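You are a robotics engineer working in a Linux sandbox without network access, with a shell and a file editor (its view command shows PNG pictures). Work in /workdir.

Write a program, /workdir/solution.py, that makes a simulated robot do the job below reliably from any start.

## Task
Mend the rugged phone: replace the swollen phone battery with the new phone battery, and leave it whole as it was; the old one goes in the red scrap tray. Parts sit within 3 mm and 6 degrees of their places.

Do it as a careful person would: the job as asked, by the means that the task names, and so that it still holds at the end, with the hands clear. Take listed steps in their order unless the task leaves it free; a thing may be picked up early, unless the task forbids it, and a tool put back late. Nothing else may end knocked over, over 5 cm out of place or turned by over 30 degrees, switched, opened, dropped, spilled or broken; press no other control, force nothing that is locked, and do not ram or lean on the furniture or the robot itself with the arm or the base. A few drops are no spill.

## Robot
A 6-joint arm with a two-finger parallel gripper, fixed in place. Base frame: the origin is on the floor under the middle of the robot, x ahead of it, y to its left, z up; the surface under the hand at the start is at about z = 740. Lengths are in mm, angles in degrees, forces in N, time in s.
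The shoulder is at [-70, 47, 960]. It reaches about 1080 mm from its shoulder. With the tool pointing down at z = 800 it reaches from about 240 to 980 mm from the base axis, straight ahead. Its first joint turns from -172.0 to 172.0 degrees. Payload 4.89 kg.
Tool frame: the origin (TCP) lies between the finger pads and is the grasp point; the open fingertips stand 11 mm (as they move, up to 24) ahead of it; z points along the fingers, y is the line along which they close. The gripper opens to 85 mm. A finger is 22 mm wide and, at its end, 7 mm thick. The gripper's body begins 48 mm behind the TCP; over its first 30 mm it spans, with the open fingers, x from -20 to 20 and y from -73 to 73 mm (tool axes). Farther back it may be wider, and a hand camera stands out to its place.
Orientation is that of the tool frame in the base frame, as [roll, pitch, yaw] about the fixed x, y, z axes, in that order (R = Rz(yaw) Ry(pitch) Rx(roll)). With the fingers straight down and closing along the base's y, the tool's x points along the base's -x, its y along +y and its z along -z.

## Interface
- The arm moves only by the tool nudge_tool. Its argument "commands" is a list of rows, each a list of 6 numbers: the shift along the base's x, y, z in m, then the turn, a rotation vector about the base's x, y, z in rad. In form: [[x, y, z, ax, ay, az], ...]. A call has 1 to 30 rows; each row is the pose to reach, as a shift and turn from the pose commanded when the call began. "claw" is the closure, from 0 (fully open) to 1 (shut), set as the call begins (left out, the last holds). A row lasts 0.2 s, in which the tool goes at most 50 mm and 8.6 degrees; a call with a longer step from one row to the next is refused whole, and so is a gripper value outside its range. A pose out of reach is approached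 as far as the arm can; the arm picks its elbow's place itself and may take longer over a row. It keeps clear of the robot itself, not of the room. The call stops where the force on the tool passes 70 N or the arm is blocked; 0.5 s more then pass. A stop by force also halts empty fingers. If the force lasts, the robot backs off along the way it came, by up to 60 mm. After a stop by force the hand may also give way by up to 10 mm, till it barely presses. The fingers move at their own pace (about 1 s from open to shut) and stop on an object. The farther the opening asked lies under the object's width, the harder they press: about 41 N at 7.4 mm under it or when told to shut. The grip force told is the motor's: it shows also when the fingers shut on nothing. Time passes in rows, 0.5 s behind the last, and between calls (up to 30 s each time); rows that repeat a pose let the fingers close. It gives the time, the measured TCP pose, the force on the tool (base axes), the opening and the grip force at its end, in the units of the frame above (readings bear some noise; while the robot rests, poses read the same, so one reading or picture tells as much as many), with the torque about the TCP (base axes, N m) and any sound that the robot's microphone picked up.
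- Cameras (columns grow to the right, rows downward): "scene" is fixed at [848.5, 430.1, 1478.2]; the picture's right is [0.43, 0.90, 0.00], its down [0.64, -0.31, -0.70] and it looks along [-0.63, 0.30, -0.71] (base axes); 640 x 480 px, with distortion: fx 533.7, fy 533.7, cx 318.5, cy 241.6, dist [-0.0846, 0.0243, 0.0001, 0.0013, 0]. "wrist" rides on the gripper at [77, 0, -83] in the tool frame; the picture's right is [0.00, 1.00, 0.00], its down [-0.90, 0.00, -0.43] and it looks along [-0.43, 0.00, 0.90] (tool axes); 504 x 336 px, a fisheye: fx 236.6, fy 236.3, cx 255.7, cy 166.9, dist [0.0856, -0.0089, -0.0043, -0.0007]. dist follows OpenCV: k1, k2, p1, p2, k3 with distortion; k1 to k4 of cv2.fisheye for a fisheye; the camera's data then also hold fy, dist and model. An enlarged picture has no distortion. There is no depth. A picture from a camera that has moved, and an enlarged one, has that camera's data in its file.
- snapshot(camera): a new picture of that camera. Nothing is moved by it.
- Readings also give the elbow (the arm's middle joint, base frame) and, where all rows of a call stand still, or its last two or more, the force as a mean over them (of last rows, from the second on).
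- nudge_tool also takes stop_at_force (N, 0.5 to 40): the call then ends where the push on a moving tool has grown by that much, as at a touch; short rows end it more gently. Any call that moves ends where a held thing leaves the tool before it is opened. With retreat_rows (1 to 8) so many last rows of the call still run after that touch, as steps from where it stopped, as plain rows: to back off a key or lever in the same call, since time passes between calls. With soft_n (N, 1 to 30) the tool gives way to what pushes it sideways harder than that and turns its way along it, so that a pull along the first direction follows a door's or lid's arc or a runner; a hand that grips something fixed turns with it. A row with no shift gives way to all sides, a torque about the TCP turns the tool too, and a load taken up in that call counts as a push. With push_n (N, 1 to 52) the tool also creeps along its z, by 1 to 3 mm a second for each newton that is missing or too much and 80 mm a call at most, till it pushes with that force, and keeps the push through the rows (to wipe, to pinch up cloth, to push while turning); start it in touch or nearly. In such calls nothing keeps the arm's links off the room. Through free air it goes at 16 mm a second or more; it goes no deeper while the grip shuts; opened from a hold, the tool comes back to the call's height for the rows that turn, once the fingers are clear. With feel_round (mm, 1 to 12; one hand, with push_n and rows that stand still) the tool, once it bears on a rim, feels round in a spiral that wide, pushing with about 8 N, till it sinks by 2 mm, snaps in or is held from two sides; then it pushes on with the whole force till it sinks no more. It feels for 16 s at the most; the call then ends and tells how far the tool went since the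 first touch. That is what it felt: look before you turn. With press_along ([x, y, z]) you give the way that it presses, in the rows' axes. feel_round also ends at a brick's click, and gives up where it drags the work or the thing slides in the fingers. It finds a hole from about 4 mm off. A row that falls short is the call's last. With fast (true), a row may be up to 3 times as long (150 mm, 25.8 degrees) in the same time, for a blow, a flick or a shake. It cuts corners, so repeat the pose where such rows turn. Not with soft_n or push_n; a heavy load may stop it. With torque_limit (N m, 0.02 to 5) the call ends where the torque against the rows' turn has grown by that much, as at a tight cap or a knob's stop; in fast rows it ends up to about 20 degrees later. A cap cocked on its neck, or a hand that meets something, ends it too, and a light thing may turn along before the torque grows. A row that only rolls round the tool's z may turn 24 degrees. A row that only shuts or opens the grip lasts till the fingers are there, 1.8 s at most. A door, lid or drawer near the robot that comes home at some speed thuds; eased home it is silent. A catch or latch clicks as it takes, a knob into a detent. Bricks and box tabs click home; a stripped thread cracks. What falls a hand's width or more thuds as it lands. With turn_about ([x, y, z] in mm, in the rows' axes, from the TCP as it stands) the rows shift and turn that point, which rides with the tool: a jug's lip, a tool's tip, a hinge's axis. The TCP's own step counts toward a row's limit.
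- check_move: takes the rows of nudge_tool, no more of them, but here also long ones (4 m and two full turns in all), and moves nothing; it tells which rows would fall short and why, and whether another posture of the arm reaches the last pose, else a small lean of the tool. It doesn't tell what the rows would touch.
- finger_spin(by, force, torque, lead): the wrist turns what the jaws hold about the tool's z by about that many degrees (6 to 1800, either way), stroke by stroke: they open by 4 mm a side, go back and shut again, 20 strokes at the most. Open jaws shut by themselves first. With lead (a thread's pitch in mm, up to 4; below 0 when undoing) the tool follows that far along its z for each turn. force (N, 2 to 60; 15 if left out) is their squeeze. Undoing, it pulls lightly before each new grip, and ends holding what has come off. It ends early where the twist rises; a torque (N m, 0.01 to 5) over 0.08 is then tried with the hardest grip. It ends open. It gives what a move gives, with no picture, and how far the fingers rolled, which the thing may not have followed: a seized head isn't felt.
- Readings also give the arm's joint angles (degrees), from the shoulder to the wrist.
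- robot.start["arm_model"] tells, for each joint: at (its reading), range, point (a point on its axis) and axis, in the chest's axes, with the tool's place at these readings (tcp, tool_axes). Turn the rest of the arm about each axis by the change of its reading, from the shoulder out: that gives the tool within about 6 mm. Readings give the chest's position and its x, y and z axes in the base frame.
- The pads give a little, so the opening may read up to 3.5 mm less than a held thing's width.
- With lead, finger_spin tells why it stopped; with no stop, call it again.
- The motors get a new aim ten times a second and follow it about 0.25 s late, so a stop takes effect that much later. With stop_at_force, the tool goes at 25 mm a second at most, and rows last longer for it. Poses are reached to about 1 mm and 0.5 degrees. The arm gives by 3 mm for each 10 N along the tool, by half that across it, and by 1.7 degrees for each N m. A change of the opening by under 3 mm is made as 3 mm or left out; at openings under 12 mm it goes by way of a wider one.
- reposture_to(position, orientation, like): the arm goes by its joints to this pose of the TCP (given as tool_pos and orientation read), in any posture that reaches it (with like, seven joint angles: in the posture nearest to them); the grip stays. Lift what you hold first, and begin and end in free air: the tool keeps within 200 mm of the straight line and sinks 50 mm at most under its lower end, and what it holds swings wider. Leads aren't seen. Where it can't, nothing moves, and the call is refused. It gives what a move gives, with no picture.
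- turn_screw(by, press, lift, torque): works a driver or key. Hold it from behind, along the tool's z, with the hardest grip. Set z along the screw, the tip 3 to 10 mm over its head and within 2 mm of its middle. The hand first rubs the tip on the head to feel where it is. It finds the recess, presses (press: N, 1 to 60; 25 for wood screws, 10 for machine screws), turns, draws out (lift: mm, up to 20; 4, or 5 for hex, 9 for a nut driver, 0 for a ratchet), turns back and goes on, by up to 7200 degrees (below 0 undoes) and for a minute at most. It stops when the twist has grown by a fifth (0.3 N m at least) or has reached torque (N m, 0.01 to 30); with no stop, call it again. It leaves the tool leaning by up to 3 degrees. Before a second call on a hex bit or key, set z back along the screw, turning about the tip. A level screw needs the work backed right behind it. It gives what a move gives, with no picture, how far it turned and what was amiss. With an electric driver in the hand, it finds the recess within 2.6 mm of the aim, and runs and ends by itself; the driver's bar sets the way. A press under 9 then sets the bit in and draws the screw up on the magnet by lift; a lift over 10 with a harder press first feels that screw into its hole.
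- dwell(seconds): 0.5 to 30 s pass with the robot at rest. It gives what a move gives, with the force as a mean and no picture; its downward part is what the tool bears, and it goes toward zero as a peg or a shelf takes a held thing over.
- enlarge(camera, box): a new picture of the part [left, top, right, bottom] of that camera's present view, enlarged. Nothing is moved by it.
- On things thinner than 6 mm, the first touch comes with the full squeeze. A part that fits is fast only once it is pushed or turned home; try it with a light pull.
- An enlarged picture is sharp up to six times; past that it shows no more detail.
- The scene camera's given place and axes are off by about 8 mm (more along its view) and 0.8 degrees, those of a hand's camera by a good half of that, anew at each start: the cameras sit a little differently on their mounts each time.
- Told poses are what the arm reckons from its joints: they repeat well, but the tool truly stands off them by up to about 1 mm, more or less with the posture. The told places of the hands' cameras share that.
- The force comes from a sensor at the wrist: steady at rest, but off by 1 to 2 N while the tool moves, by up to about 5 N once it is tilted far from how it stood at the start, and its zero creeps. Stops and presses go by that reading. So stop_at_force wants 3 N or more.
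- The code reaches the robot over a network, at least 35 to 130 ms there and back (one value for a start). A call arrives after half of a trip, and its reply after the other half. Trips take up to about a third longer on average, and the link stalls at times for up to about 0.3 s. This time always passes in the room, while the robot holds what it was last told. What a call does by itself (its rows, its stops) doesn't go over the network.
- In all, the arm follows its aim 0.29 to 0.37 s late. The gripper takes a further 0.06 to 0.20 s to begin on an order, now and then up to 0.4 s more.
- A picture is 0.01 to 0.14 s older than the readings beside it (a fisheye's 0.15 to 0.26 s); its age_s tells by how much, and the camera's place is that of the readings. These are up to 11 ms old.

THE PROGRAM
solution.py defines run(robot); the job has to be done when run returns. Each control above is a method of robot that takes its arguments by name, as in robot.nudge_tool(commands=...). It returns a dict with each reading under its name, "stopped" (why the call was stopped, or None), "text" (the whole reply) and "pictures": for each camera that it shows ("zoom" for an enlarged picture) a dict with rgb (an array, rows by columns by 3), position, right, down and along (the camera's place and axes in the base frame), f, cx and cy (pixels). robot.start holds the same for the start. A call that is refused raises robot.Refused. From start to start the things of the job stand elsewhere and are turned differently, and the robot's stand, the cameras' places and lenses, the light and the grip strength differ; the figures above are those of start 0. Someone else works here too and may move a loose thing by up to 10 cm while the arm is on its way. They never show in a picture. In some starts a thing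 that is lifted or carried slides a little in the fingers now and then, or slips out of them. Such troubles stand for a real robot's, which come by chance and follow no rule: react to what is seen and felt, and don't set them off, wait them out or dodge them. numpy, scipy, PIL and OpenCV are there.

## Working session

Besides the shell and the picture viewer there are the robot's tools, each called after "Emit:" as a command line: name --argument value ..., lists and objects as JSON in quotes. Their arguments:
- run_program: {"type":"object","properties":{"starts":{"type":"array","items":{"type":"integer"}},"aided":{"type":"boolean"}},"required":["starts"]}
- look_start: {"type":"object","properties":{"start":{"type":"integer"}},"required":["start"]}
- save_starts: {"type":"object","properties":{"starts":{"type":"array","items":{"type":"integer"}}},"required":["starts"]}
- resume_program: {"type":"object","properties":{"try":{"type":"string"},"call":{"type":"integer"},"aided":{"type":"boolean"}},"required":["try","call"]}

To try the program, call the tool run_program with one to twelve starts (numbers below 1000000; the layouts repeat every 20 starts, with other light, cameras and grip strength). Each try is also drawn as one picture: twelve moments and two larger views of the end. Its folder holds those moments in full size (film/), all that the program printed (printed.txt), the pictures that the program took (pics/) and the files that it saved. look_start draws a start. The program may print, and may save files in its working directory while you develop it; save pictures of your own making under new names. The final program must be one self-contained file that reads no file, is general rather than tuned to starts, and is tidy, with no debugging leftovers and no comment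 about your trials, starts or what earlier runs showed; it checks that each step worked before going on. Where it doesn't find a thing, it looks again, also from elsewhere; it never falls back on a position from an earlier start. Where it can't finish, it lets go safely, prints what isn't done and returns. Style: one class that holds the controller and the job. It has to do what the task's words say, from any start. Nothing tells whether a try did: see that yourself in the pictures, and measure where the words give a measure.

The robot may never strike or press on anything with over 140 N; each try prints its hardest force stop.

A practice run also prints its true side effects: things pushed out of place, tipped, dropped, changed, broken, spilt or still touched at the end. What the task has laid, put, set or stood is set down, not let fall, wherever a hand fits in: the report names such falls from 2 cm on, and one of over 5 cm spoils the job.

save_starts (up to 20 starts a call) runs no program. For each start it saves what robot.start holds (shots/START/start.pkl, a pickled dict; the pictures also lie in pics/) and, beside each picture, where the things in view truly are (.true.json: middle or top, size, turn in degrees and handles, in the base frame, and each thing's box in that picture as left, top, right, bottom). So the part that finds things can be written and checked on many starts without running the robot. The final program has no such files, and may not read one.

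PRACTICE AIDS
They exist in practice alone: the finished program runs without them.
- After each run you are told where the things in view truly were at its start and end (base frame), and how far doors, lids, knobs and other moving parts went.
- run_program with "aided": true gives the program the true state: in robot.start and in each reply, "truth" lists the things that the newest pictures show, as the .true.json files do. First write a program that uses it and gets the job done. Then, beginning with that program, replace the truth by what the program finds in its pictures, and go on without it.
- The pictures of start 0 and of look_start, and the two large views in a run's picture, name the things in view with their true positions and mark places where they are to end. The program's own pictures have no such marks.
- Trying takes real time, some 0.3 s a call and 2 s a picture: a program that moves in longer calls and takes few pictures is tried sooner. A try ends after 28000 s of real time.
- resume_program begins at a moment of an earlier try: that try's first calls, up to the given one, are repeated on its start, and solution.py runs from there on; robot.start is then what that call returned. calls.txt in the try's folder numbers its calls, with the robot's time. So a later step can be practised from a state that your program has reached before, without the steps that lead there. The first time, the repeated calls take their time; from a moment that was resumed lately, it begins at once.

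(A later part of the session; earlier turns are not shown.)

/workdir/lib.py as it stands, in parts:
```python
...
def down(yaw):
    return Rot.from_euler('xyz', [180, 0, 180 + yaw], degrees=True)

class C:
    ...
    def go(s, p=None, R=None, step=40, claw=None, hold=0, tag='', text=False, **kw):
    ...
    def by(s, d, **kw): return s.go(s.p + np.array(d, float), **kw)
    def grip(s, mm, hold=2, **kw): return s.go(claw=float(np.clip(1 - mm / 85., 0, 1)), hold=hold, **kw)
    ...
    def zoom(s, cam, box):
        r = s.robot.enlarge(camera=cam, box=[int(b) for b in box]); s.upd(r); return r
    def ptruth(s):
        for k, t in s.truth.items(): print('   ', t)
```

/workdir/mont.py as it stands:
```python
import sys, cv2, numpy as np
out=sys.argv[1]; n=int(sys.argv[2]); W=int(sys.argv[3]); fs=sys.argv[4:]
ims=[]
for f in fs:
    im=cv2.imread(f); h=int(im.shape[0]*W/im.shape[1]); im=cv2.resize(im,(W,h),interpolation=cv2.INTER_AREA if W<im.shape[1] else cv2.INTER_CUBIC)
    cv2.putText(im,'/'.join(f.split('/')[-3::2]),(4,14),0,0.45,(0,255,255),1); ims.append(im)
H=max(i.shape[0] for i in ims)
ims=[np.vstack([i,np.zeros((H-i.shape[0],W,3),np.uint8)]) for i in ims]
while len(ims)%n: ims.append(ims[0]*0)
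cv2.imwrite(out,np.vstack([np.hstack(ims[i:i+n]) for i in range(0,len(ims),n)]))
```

```bash
cd /workdir; d=$(ls -d runs/* | tail -1); echo $d; grep -v -E '^(chest|elbow|joint|t:|tool_pos|orientation|wrist_|opening|grip_force)' $d/printed.txt | head -30; ls $d/pics/*.png; python3 mont.py v/m.png 3 640 $(ls $d/pics/*zoom.png)
```

```text
runs/005_start12
 t 28.5 p [309.7, 445.0, 855.7] cmd [310. 445. 855.] o [-180.0, 0.0, 179.9] F [0.6, 0.3, -1.4] T [-0.05, 0.1, 0.01] op 34.8 g 37.1 stop None []
 t 30.0 p [309.8, 445.4, 789.9] cmd [310. 445. 790.] o [-180.0, 0.0, 179.9] F [-0.2, 0.5, -0.4] T [-0.07, -0.01, 0.01] op 34.8 g 37.7 stop None []
 t 31.9 p [310.1, 445.3, 778.6] cmd [310.1 445.3 778.6] o [-180.0, 0.0, 179.9] F [0.3, -0.4, 1.1] T [0.03, 0.15, 0.03] op 34.8 g 37.5 stop stopped in row 7: the force on the tool changed by as much as was asked; the commanded pose now lies on the row's line, as far along as the tool got []
 t 33.6 p [310.0, 445.3, 778.6] cmd [310.1 445.3 778.6] o [-180.0, 0.0, 179.9] F [0.2, 0.1, 0.4] T [-0.01, 0.03, 0.01] op 50.4 g 0.0 stop None []
 t 34.7 p [309.7, 445.5, 848.8] cmd [310.1 445.3 848.6] o [-180.0, 0.0, 179.9] F [0.0, -0.4, 0.2] T [0.06, 0.01, -0.01] op 50.4 g 0.1 stop None []
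 t 36.6 p [309.3, 594.7, 850.0] cmd [310. 595. 850.] o [-180.0, 0.0, 179.9] F [-0.5, -0.4, -0.2] T [0.06, -0.08, -0.01] op 50.4 g 0.0 stop None []
 t 38.6 p [309.3, 594.7, 850.0] cmd [310. 595. 850.] o [-180.0, 0.0, 179.9] F [-0.3, -0.1, 0.2] T [0.02, -0.05, -0.01] op 85.2 g 0.1 stop None []
 t 40.1 p [330.0, 594.7, 809.9] cmd [330. 595. 810.] o [-180.0, 0.0, 179.9] F [0.0, 0.6, 0.6] T [-0.1, 0.0, 0.01] op 85.2 g 0.0 stop None []
    {'name': 'new phone battery', 'centre': [349.0, 718.0, 744.0], 'size': [72.0, 46.0, 9.0], 'yaw': -20.0, 'tilt': 0, 'foot_top_z': [740.0, 749.0]}
    {'name': 'phone back cover', 'centre': [310.0, 445.0, 753.0], 'size': [156.0, 72.0, 27.0], 'yaw': 0.0, 'tilt': 0, 'foot_top_z': [740.0, 767.0]}
    {'name': 'red scrap tray', 'top': [535.0, 610.0, 744.0], 'size': [130.0, 94.0], 'yaw': 0.0}
    {'name': 'scrap tray', 'centre': [535.0, 610.0, 751.0], 'size': [140.0, 104.0, 22.0], 'yaw': 0.0, 'tilt': 0, 'foot_top_z': [740.0, 762.0]}
    {'name': 'leaflet', 'centre': [309.0, 868.0, 873.0], 'size': [420.0, 193.0, 265.0], 'yaw': 1.0, 'tilt': 0, 'foot_top_z': [740.0, 1005.0]}
    {'name': 'speed controller', 'centre': [735.0, 570.0, 744.0], 'size': [42.0, 62.0, 9.0], 'yaw': 0.0, 'tilt': 0, 'foot_top_z': [740.0, 749.0]}
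    {'name': 'flight controller', 'centre': [735.0, 660.0, 744.0], 'size': [38.0, 38.0, 9.0], 'yaw': 0.0, 'tilt': 0, 'foot_top_z': [740.0, 749.0]}
    {'name': 'drone camera', 'centre': [735.0, 732.0, 752.0], 'size': [19.0, 28.0, 24.0], 'yaw': 0.0, 'tilt': 0, 'foot_top_z': [740.0, 764.0]}
    {'name': 'battery connector', 'centre': [291.0, 595.0, 767.0], 'size': [27.0, 18.0, 10.0], 'yaw': 0.0, 'tilt': 0, 'foot_top_z': [762.0, 772.0]}
    {'name': 'connector shield', 'centre': [289.0, 595.0, 768.0], 'size': [26.0, 57.0, 12.0], 'yaw': 0.0, 'tilt': 0, 'foot_top_z': [762.0, 774.0]}
    {'name': 'swollen phone battery', 'centre': [333.0, 595.0, 766.0], 'size': [72.0, 46.0, 9.0], 'yaw': 0.0, 'tilt': 0, 'foot_top_z': [762.0, 771.0]}
 t 43.8 p [270.0, 595.1, 809.6] cmd [270. 595. 810.] o [-179.9, 0.1, -89.9] F [0.5, -0.3, 0.6] T [0.07, 0.08, -0.01] op 85.2 g 0.3 stop None []
 t 47.5 p [309.5, 395.1, 899.6] cmd [310. 395. 900.] o [-179.8, 0.2, -179.9] F [0.4, 0.2, 0.4] T [-0.04, 0.06, -0.01] op 85.2 g 0.1 stop None []
    {'name': 'new phone battery', 'centre': [349.0, 718.0, 744.0], 'size': [72.0, 46.0, 9.0], 'yaw': -20.0, 'tilt': 0, 'foot_top_z': [740.0, 749.0]}
    {'name': 'phone back cover', 'centre': [310.0, 445.0, 753.0], 'size': [156.0, 72.0, 27.0], 'yaw': 0.0, 'tilt': 0, 'foot_top_z': [740.0, 767.0]}
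    {'name': 'red scrap tray', 'top': [535.0, 610.0, 744.0], 'size': [130.0, 94.0], 'yaw': 0.0}
    {'name': 'scrap tray', 'centre': [535.0, 610.0, 751.0], 'size': [140.0, 104.0, 22.0], 'yaw': 0.0, 'tilt': 0, 'foot_top_z': [740.0, 762.0]}
    {'name': 'leaflet', 'centre': [309.0, 868.0, 873.0], 'size': [420.0, 193.0, 265.0], 'yaw': 1.0, 'tilt': 0, 'foot_top_z': [740.0, 1005.0]}
    {'name': 'speed controller', 'centre': [735.0, 570.0, 744.0], 'size': [42.0, 62.0, 9.0], 'yaw': 0.0, 'tilt': 0, 'foot_top_z': [740.0, 749.0]}
    {'name': 'flight controller', 'centre': [735.0, 660.0, 744.0], 'size': [38.0, 38.0, 9.0], 'yaw': 0.0, 'tilt': 0, 'foot_top_z': [740.0, 749.0]}
    {'name': 'drone camera', 'centre': [735.0, 732.0, 752.0], 'size': [19.0, 28.0, 24.0], 'yaw': 0.0, 'tilt': 0, 'foot_top_z': [740.0, 764.0]}
    {'name': 'battery connector', 'centre': [291.0, 595.0, 767.0], 'size': [27.0, 18.0, 10.0], 'yaw': 0.0, 'tilt': 0, 'foot_top_z': [762.0, 772.0]}
runs/005_start12/pics/038_wrist.png
runs/005_start12/pics/039_zoom.png
runs/005_start12/pics/040_zoom.png
runs/005_start12/pics/042_wrist.png
runs/005_start12/pics/043_zoom.png
runs/005_start12/pics/044_zoom.png
runs/005_start12/pics/047_zoom.png
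runs/005_start12/pics/048_zoom.png
```

View /workdir/v/m.png

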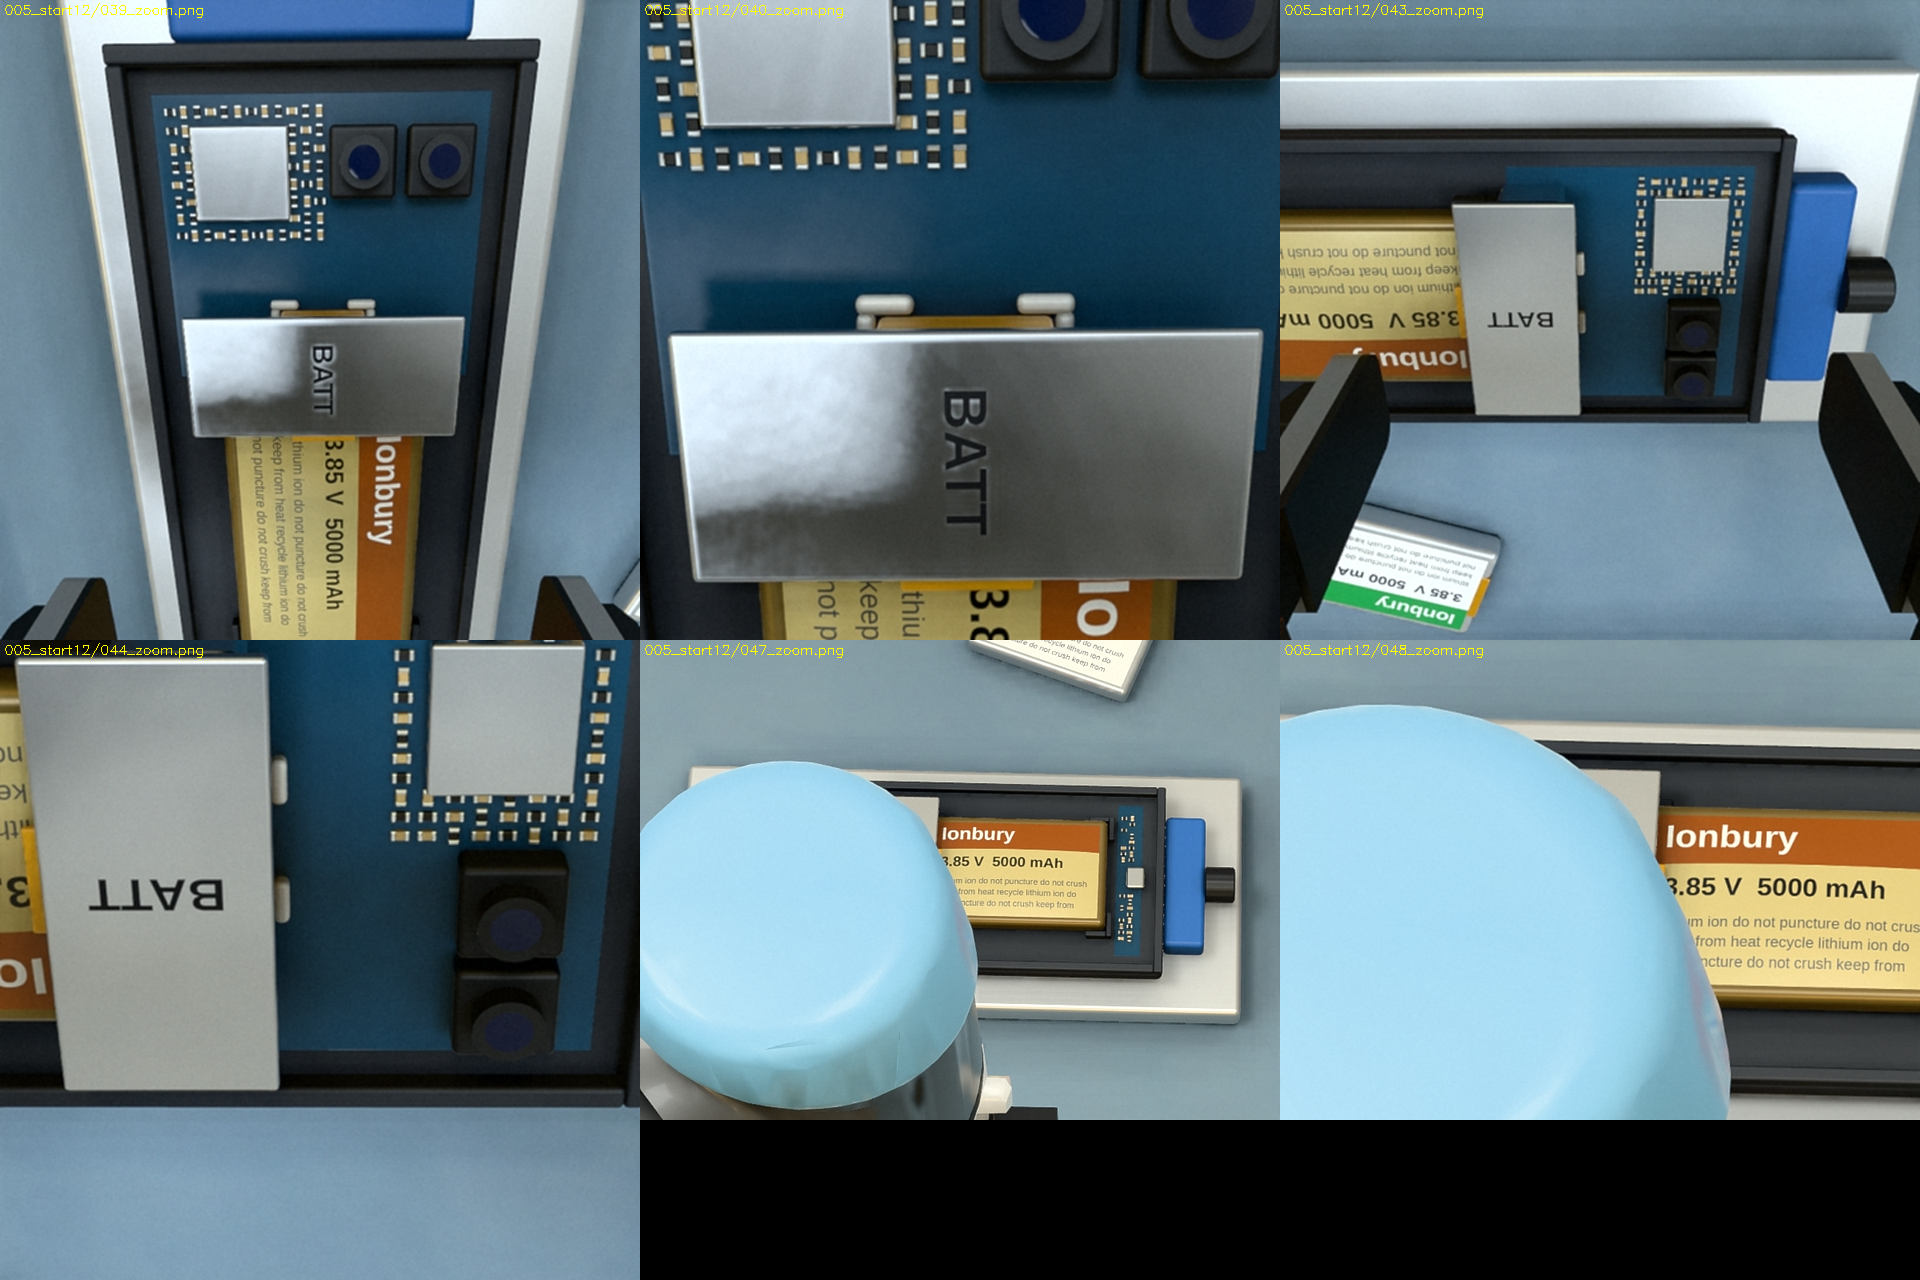

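```bash
cd /workdir; cat >> lib.py <<'E'
    def cam(s):
        p = np.array(s.last['tool_pos'], float); R = Rot.from_euler('xyz', s.last['orientation'], degrees=True).as_matrix()
        Rc = R @ np.array([[0,1,0],[-.9034,0,-.4288],[-.4288,0,.9034]]).T
        return p + R @ np.array([77,0,-83.]), Rc
    def px(s, X):
        c, Rc = s.cam(); v = (np.array(X, float) - c) @ Rc
        th = np.arctan2(np.hypot(v[0], v[1]), v[2]); r = th * (1 + .0856*th**2 - .0089*th**4)
        return np.array([255.7, 166.9]) + 236.6 * r * v[:2] / np.hypot(v[0], v[1])
    def see(s, X, half):
        u = s.px(X); c, _ = s.cam(); h = half * 250 / np.linalg.norm(np.array(X) - c)
        return s.zoom('wrist', [max(0,u[0]-h), max(0,u[1]-h), min(504,u[0]+h), min(336,u[1]+h)])
    def aim(s, X, yaw, tilt, dist, **kw):
        R = down(yaw) * Rot.from_euler('y', -tilt, degrees=True)
        p = np.array(X, float) - R.apply(np.array([-.4288,0,.9034]) * dist + [77,0,-83.])
        return s.go(p, R, hold=2, **kw)
E
cat > e3.py <<'E'
def run(robot):
    c = C(robot)
    o = np.array([310,595,0.])
    for w in (85,70,60,52,46,36,28,20,14,0):
        c.go(o+[-150,-150,775], down(0), claw=1-w/85, hold=4)
        c.go(o+[-150,-150,745], step=1.5, stop_at_force=4, tag='TOUCH')
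        c.by([0,0,-2], hold=3, tag='PRESS')
    c.go(o+[-150,-150,880], claw=0)
    for yaw,tilt in ((0,35),(90,35),(45,35)):
        c.aim(o+[-21,0,768], yaw, tilt, 190)
        c.see(o+[-21,0,768], 45)
        c.by([0,0,40])
    c.go(o+[-150,-150,880], down(0))
E
cat lib.py e3.py > solution.py
```

```text
(no output)
```

Emit:
resume_program --try "runs/005_start12" --call 39 --aided true

```text
start 12: the program ran to its end; ended at 125 s after 41 calls; force stops 0; side effects: none; picture: runs/006_start12/film.png
truly, at the start (base frame, mm): new phone battery middle [349.0, 718.0, 744.0], turned -20.0 degrees; phone back cover middle [310.0, 595.0, 776.0], turned 0.0 degrees; red scrap tray top [535.0, 610.0, 744.0], turned 0.0 degrees
truly, at the end (base frame, mm): new phone battery middle [349.0, 718.0, 744.0], turned -20.0 degrees; battery connector middle [291.0, 595.0, 767.0], turned 0.0 degrees; connector shield middle [289.0, 595.0, 768.0], turned 0.0 degrees; phone back cover middle [310.0, 445.0, 753.0], turned 0.0 degrees; swollen phone battery middle [333.0, 595.0, 766.0], turned 0.0 degrees; red scrap tray top [535.0, 610.0, 744.0], turned 0.0 degrees; scrap tray middle [535.0, 610.0, 751.0], turned 0.0 degrees; leaflet middle [309.0, 868.0, 873.0], turned 1.0 degrees
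63.9] cmd [160.8 445.  762. ] o [179.9, -0.1, 180.0] F [-0.7, -0.7, 6.1] T [-0.04, -0.02, 0.0] op 20.4 g 0.2 stop None []
 t 100.7 p [159.5, 444.9, 775.3] cmd [160. 445. 775.] o [-180.0, -0.1, 180.0] F [0.4, 0.2, -0.4] T [-0.02, 0.06, -0.02] op 14.1 g 0.1 stop None []
TOUCH t 103.2 p [159.6, 444.9, 764.0] cmd [159.6 444.9 764. ] o [-180.0, -0.1, 180.0] F [0.7, -0.3, 0.7] T [0.06, 0.08, 0.01] op 14.1 g 0.1 stop stopped in row 10: the force on the tool changed by as much as was asked; the commanded pose now lies on the row's line, as far along as the tool got []
PRESS t 104.7 p [159.6, 445.0, 764.0] cmd [159.6 444.9 762. ] o [-180.0, -0.1, 180.0] F [-0.1, -1.1, 6.3] T [0.02, 0.07, 0.0] op 14.1 g 0.1 stop None []
 t 106.4 p [159.8, 444.6, 774.8] cmd [160. 445. 775.] o [179.6, -0.1, -180.0] F [0.5, 0.0, -0.1] T [0.01, 0.08, -0.02] op 0.0 g 29.0 stop None []
TOUCH t 109.0 p [159.9, 445.1, 763.9] cmd [159.9 445.1 763.9] o [179.6, -0.1, -180.0] F [-0.2, 0.1, 0.6] T [-0.03, -0.02, 0.02] op 0.0 g 28.0 stop stopped in row 10: the force on the tool changed by as much as was asked; the commanded pose now lies on the row's line, as far along as the tool got []
PRESS t 110.5 p [159.9, 445.1, 763.8] cmd [159.9 445.1 761.9] o [179.6, -0.1, -180.0] F [-0.6, -0.8, 6.2] T [-0.07, 0.02, 0.02] op 0.0 g 28.6 stop None []
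 t 111.8 p [159.8, 444.5, 879.9] cmd [160. 445. 880.] o [179.8, -0.1, 180.0] F [0.7, -0.5, -0.3] T [0.06, 0.1, -0.02] op 75.9 g 0.1 stop None []
 t 113.9 p [234.3, 594.9, 838.1] cmd [234.5 595.  838. ] o [179.7, 34.7, -179.8] F [1.0, 0.0, -0.2] T [-0.04, 0.1, -0.03] op 85.2 g 0.0 stop None []
 t 114.9 p [234.3, 594.6, 878.0] cmd [234.5 595.  878. ] o [179.6, 34.6, -179.8] F [1.0, 0.5, -0.1] T [-0.09, 0.13, -0.08] op 85.2 g 0.1 stop None []
 t 118.4 p [289.2, 540.3, 838.6] cmd [289.  540.5 838. ] o [180.0, 34.7, -89.9] F [0.4, 0.3, 0.0] T [-0.04, 0.05, -0.01] op 85.2 g 0.1 stop None []
 t 119.4 p [289.2, 540.6, 878.2] cmd [289.  540.5 878. ] o [180.0, 34.8, -90.0] F [0.9, 0.0, 0.1] T [0.01, 0.11, 0.03] op 85.2 g 0.1 stop None []
 t 121.7 p [250.6, 556.2, 838.5] cmd [250.5 556.5 838. ] o [179.9, 34.9, -134.9] F [1.3, 0.4, 0.5] T [-0.1, 0.18, 0.02] op 85.2 g 0.0 stop None []
 t 122.7 p [250.7, 556.4, 877.3] cmd [250.5 556.5 878. ] o [179.9, 34.9, -134.9] F [1.6, 0.2, -0.1] T [-0.06, 0.18, 0.03] op 85.2 g 0.0 stop None []
 t 125.0 p [160.0, 444.9, 879.8] cmd [160. 445. 880.] o [179.8, -0.1, -180.0] F [0.2, 0.1, 0.1] T [-0.02, 0.05, 0.01] op 85.2 g 0.1 stop None []
```

```bash
cd /workdir; d=$(ls -d runs/* | tail -1); echo $d; grep -E '^(TOUCH|PRESS)' $d/printed.txt | cut -c1-150; tail -8 $d/printed.txt | cut -c1-200;  python3 mont.py v/m.png 3 640 $(ls $d/pics/*zoom.png)
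```

```text
runs/006_start12
TOUCH t 54.7 p [160.4, 444.8, 751.2] cmd [160.4 444.8 751.2] o [179.7, -0.3, -179.9] F [0.0, 0.1, 1.2] T [-0.01, 0.02, 0.0] op 85.2 g 0.0 stop stopped
PRESS t 56.2 p [160.4, 444.8, 750.9] cmd [160.4 444.8 749.2] o [179.9, -0.2, -179.9] F [-0.9, -0.5, 5.4] T [-0.13, -0.08, -0.01] op 85.5 g 0.9 stop No
TOUCH t 61.4 p [160.2, 445.3, 756.2] cmd [160.2 445.3 756.2] o [-180.0, -0.2, -179.9] F [0.6, -0.1, 0.9] T [0.02, 0.07, 0.0] op 70.5 g 0.0 stop stoppe
PRESS t 62.9 p [160.2, 445.4, 756.1] cmd [160.2 445.3 754.2] o [-180.0, -0.1, 180.0] F [-1.2, -0.3, 6.1] T [-0.08, -0.1, 0.0] op 70.5 g 1.4 stop None 
TOUCH t 67.8 p [160.0, 444.8, 758.8] cmd [160.  444.8 758.8] o [-180.0, -0.1, -179.9] F [0.1, -0.5, 1.1] T [0.09, 0.04, 0.01] op 60.9 g 0.2 stop stopp
PRESS t 69.4 p [160.1, 444.8, 758.7] cmd [160.  444.8 756.8] o [-180.0, -0.1, 180.0] F [-0.9, -1.1, 5.9] T [0.04, -0.02, -0.01] op 60.9 g 0.4 stop Non
TOUCH t 74.0 p [159.7, 444.8, 760.5] cmd [159.7 444.8 760.5] o [-180.0, -0.1, 180.0] F [0.1, -0.1, 0.6] T [0.05, 0.01, 0.02] op 50.7 g 0.1 stop stoppe
PRESS t 75.5 p [159.7, 444.9, 760.5] cmd [159.7 444.8 758.5] o [-180.0, -0.1, 180.0] F [-0.6, -1.5, 6.1] T [0.08, 0.03, 0.0] op 50.7 g 0.6 stop None [
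TOUCH t 80.1 p [159.9, 445.3, 761.8] cmd [159.9 445.3 761.8] o [179.9, -0.4, -180.0] F [-0.1, -0.5, 1.7] T [0.05, 0.01, 0.01] op 46.5 g 0.2 stop stopp
PRESS t 81.6 p [159.9, 445.5, 761.7] cmd [159.9 445.3 759.8] o [179.9, -0.4, -180.0] F [-0.5, -0.5, 5.9] T [-0.06, 0.01, 0.0] op 46.8 g 1.3 stop None 
TOUCH t 85.9 p [159.9, 444.7, 763.1] cmd [159.9 444.7 763.1] o [-180.0, -0.4, -180.0] F [0.5, 0.3, 0.4] T [-0.03, 0.06, 0.01] op 36.3 g 0.0 stop stopp
PRESS t 87.5 p [159.8, 444.7, 763.0] cmd [159.9 444.7 761.1] o [179.9, -0.3, -180.0] F [-0.7, -0.5, 5.5] T [-0.06, -0.02, 0.0] op 36.9 g 0.6 stop None
TOUCH t 91.7 p [159.8, 445.2, 763.6] cmd [159.8 445.2 763.6] o [179.9, -0.2, -180.0] F [0.1, 0.3, 1.1] T [-0.01, -0.02, 0.0] op 27.9 g 0.1 stop stoppe
PRESS t 93.2 p [159.7, 445.3, 763.6] cmd [159.8 445.2 761.6] o [179.9, -0.1, 180.0] F [-0.6, -0.3, 6.2] T [-0.08, 0.01, -0.01] op 28.5 g 0.1 stop None
TOUCH t 97.5 p [160.8, 445.0, 764.0] cmd [160.8 445.  764. ] o [-180.0, -0.1, 180.0] F [0.7, 0.1, 0.8] T [-0.02, 0.07, 0.0] op 20.4 g 0.2 stop stopped
PRESS t 99.0 p [160.8, 445.0, 763.9] cmd [160.8 445.  762. ] o [179.9, -0.1, 180.0] F [-0.7, -0.7, 6.1] T [-0.04, -0.02, 0.0] op 20.4 g 0.2 stop None 
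TOUCH t 103.2 p [159.6, 444.9, 764.0] cmd [159.6 444.9 764. ] o [-180.0, -0.1, 180.0] F [0.7, -0.3, 0.7] T [0.06, 0.08, 0.01] op 14.1 g 0.1 stop stopp
PRESS t 104.7 p [159.6, 445.0, 764.0] cmd [159.6 444.9 762. ] o [-180.0, -0.1, 180.0] F [-0.1, -1.1, 6.3] T [0.02, 0.07, 0.0] op 14.1 g 0.1 stop None 
TOUCH t 109.0 p [159.9, 445.1, 763.9] cmd [159.9 445.1 763.9] o [179.6, -0.1, -180.0] F [-0.2, 0.1, 0.6] T [-0.03, -0.02, 0.02] op 0.0 g 28.0 stop sto
PRESS t 110.5 p [159.9, 445.1, 763.8] cmd [159.9 445.1 761.9] o [179.6, -0.1, -180.0] F [-0.6, -0.8, 6.2] T [-0.07, 0.02, 0.02] op 0.0 g 28.6 stop Non
 t 111.8 p [159.8, 444.5, 879.9] cmd [160. 445. 880.] o [179.8, -0.1, 180.0] F [0.7, -0.5, -0.3] T [0.06, 0.1, -0.02] op 75.9 g 0.1 stop None []
 t 113.9 p [234.3, 594.9, 838.1] cmd [234.5 595.  838. ] o [179.7, 34.7, -179.8] F [1.0, 0.0, -0.2] T [-0.04, 0.1, -0.03] op 85.2 g 0.0 stop None []
 t 114.9 p [234.3, 594.6, 878.0] cmd [234.5 595.  878. ] o [179.6, 34.6, -179.8] F [1.0, 0.5, -0.1] T [-0.09, 0.13, -0.08] op 85.2 g 0.1 stop None []
 t 118.4 p [289.2, 540.3, 838.6] cmd [289.  540.5 838. ] o [180.0, 34.7, -89.9] F [0.4, 0.3, 0.0] T [-0.04, 0.05, -0.01] op 85.2 g 0.1 stop None []
 t 119.4 p [289.2, 540.6, 878.2] cmd [289.  540.5 878. ] o [180.0, 34.8, -90.0] F [0.9, 0.0, 0.1] T [0.01, 0.11, 0.03] op 85.2 g 0.1 stop None []
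 t 121.7 p [250.6, 556.2, 838.5] cmd [250.5 556.5 838. ] o [179.9, 34.9, -134.9] F [1.3, 0.4, 0.5] T [-0.1, 0.18, 0.02] op 85.2 g 0.0 stop None []
 t 122.7 p [250.7, 556.4, 877.3] cmd [250.5 556.5 878. ] o [179.9, 34.9, -134.9] F [1.6, 0.2, -0.1] T [-0.06, 0.18, 0.03] op 85.2 g 0.0 stop None []
 t 125.0 p [160.0, 444.9, 879.8] cmd [160. 445. 880.] o [179.8, -0.1, -180.0] F [0.2, 0.1, 0.1] T [-0.02, 0.05, 0.01] op 85.2 g 0.1 stop None []
```

View /workdir/v/m.png

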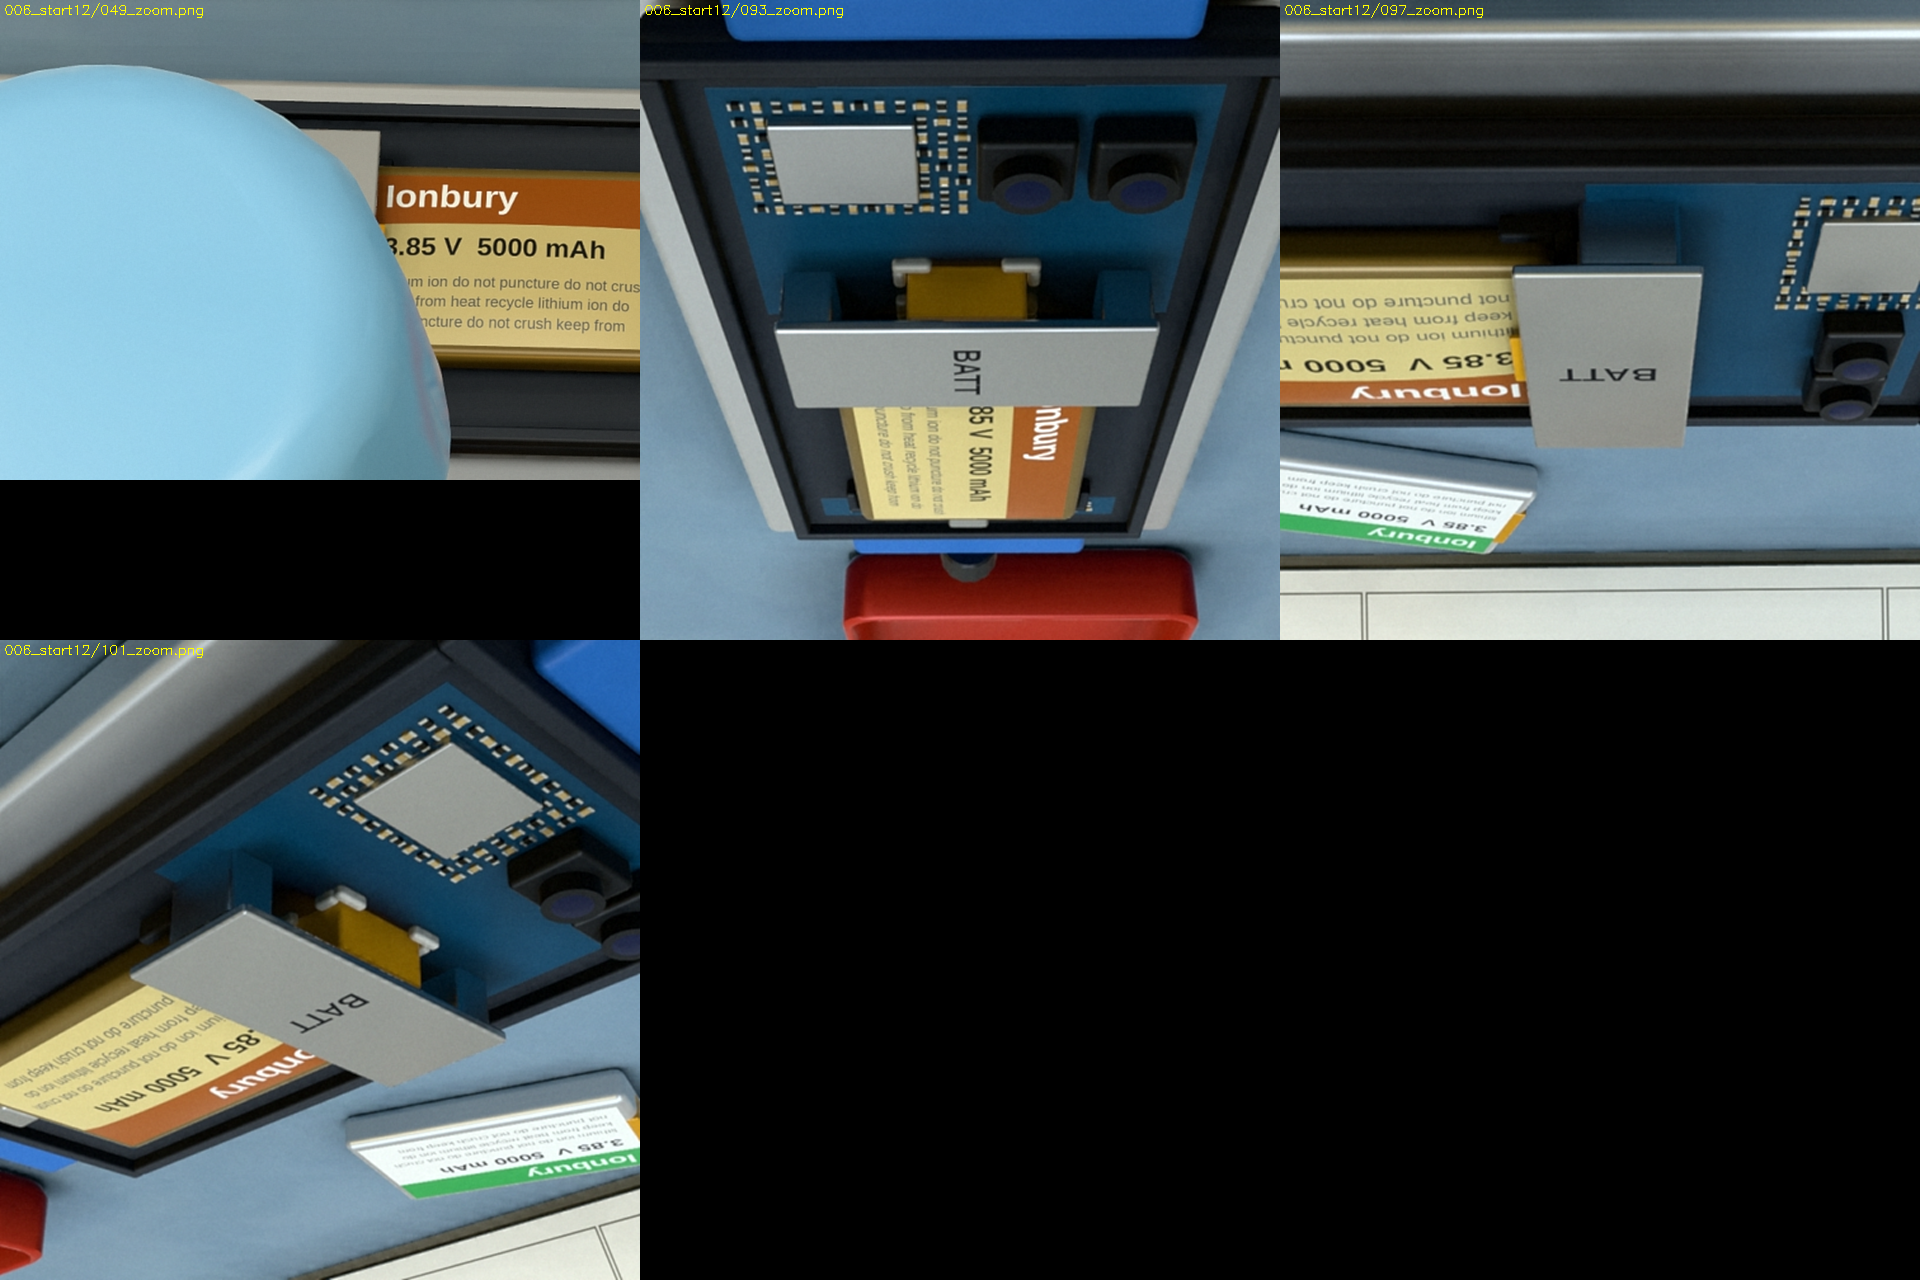

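```bash
cd /workdir; cat >> lib.py <<'E'
    def fine(s, p, R=None, tol=0.2, n=3, **kw):
        p = np.array(p, float); R = s.R if R is None else R
        s.go(p, R, hold=2, **kw)
        for i in range(n):
            e = p - s.last['tool_pos']
            if np.abs(e).max() <= tol: break
            s.go(s.p + e, hold=2, tag='  fine')
def reach(w): return float(np.interp(w, [0,20,28,36.3,46.5,60.9,70.5,85.2], [24,24,23.6,23,21.7,18.7,16.1,11]))
E
cat > e4.py <<'E'
def pull(c):
    for i in range(8):
        r = c.by([0,0,1], step=1, hold=2, tag='pull')
        if 'heard' in r['text']: print(r['text'][r['text'].index('heard'):]); break
    c.by([0,0,50], step=10)
def put(c, xy, z, w):
    c.go([xy[0],xy[1],c.p[2]]); c.go([xy[0],xy[1],z+6], step=20)
    c.by([0,0,-12], step=1, stop_at_force=3, tag='put')
    c.grip(w); c.by([0,0,50])
def run(robot):
    c = C(robot)
    o = np.array([310,595,0.])
    c.go(o+[-21,0,850], down(0), claw=1-66/85, hold=3)
    c.go(o+[-24,0,800], hold=1)
    c.fine(o+[-24,0,767.5+reach(57)], step=5)
    c.grip(0, hold=4, tag='GRIP')
    c.see(o+[-21,0,770],45)
    pull(c)
    put(c, (160,440), 740+5.5+reach(57), 66)
    c.ptruth()
    c.go(o+[20,0,810], claw=0, hold=2); c.see(o+[-21,0,770],30)
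    for yaw,tilt in ((90,35),):
        c.aim(o+[-21,0,768], yaw, tilt, 190)
        c.see(o+[-21,0,768], 30)
    c.go(o+[-26,0,820], down(0), claw=1-30/85, hold=3)
    c.fine(o+[-26,0,766+24], step=5)
    c.grip(0, hold=4, tag='GRIP')
    c.see(o+[-21,0,770],30)
    pull(c)
    put(c, (160,530), 740+4+24, 30)
    c.go(o+[20,0,810], claw=0, hold=2); c.see(o+[-21,0,770],30)
    c.go(o+[23,0,820], down(0), claw=1-54/85, hold=3)
    c.go(o+[23,0,775], step=2, stop_at_force=3, tag='floor')
    c.fine(o+[23,0,764+22], step=5)
    c.grip(0, hold=4, tag='GRIP')
    c.see(o+[23,0,770],50)
    pull(c)
    put(c, (535,610), 744+2+22, 56)
    c.go(o+[50,0,830], claw=0, hold=2); c.see(o+[0,0,762],80); c.see(o+[-21,0,762],35)
    c.go([190,485,800], hold=2); c.see([160,485,745],75)
    print(c.truth.keys())
    c.ptruth()
E
cat lib.py e4.py > solution.py
```

```text
(no output)
```

Emit:
resume_program --try "runs/005_start12" --call 39 --aided true

```text
start 12: the program ran to its end; ended at 147 s after 63 calls; force stops 0; side effects: none; picture: runs/007_start12/film.png
truly, at the start (base frame, mm): new phone battery middle [349.0, 718.0, 744.0], turned -20.0 degrees; phone back cover middle [310.0, 595.0, 776.0], turned 0.0 degrees; red scrap tray top [535.0, 610.0, 744.0], turned 0.0 degrees
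truly, at the end (base frame, mm): new phone battery middle [349.0, 718.0, 744.0], turned -20.0 degrees; battery connector middle [166.0, 530.0, 745.0], turned 0.0 degrees; connector shield middle [164.0, 440.0, 746.0], turned 0.0 degrees; phone back cover middle [381.0, 398.0, 753.0], turned 0.0 degrees; swollen phone battery middle [535.0, 610.0, 748.0], turned 0.0 degrees; red scrap tray top [535.0, 610.0, 744.0], turned 0.0 degrees; scrap tray middle [535.0, 610.0, 751.0], turned 0.0 degrees; leaflet middle [309.0, 868.0, 873.0], turned 1.0 degrees
7, 767.5] cmd [535.3 609.8 767.5] o [179.9, -0.2, -180.0] F [-0.6, 0.1, 0.4] T [-0.01, -0.08, 0.02] op 56.1 g 0.0 stop None []
 t 142.0 p [535.2, 609.9, 817.3] cmd [535.3 609.8 817.5] o [179.9, -0.1, -180.0] F [0.1, 0.3, -0.3] T [-0.03, 0.02, 0.0] op 56.1 g 0.0 stop None []
 t 144.2 p [359.8, 595.1, 830.1] cmd [360. 595. 830.] o [179.9, -0.1, -179.9] F [0.3, 0.4, 0.4] T [-0.03, 0.05, -0.01] op 85.2 g 0.2 stop None []
 t 146.6 p [189.8, 485.1, 800.1] cmd [190. 485. 800.] o [179.9, -0.1, -180.0] F [0.2, 1.1, 0.6] T [-0.13, 0.04, 0.0] op 85.2 g 0.1 stop None []
dict_keys(['new phone battery', 'battery connector', 'connector shield', 'phone back cover', 'swollen phone battery', 'red scrap tray', 'scrap tray', 'leaflet', 'speed controller', 'flight controller', 'drone camera', 'motor arm'])
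    {'name': 'new phone battery', 'centre': [349.0, 718.0, 744.0], 'size': [72.0, 46.0, 9.0], 'yaw': -20.0, 'tilt': 0, 'foot_top_z': [740.0, 749.0]}
    {'name': 'battery connector', 'centre': [166.0, 530.0, 745.0], 'size': [27.0, 18.0, 10.0], 'yaw': 0.0, 'tilt': 0, 'foot_top_z': [740.0, 750.0]}
    {'name': 'connector shield', 'centre': [164.0, 440.0, 746.0], 'size': [26.0, 57.0, 12.0], 'yaw': 0.0, 'tilt': 0, 'foot_top_z': [740.0, 752.0]}
    {'name': 'phone back cover', 'centre': [381.0, 398.0, 753.0], 'size': [156.0, 72.0, 27.0], 'yaw': 0.0, 'tilt': 0, 'foot_top_z': [740.0, 767.0]}
    {'name': 'swollen phone battery', 'centre': [535.0, 610.0, 748.0], 'size': [72.0, 46.0, 9.0], 'yaw': 0.0, 'tilt': 0, 'foot_top_z': [744.0, 753.0]}
    {'name': 'red scrap tray', 'top': [535.0, 610.0, 744.0], 'size': [130.0, 94.0], 'yaw': 0.0}
    {'name': 'scrap tray', 'centre': [535.0, 610.0, 751.0], 'size': [140.0, 104.0, 22.0], 'yaw': 0.0, 'tilt': 0, 'foot_top_z': [740.0, 762.0]}
    {'name': 'leaflet', 'centre': [309.0, 868.0, 873.0], 'size': [420.0, 193.0, 265.0], 'yaw': 1.0, 'tilt': 0, 'foot_top_z': [740.0, 1005.0]}
    {'name': 'speed controller', 'centre': [735.0, 570.0, 744.0], 'size': [42.0, 62.0, 9.0], 'yaw': 0.0, 'tilt': 0, 'foot_top_z': [740.0, 749.0]}
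    {'name': 'flight controller', 'centre': [735.0, 660.0, 744.0], 'size': [38.0, 38.0, 9.0], 'yaw': 0.0, 'tilt': 0, 'foot_top_z': [740.0, 749.0]}
    {'name': 'drone camera', 'centre': [735.0, 732.0, 752.0], 'size': [19.0, 28.0, 24.0], 'yaw': 0.0, 'tilt': 0, 'foot_top_z': [740.0, 764.0]}
    {'name': 'motor arm', 'centre': [856.0, 745.0, 757.0], 'size': [126.0, 31.0, 34.0], 'yaw': 179.0, 'tilt': 0, 'foot_top_z': [740.0, 774.0]}
```

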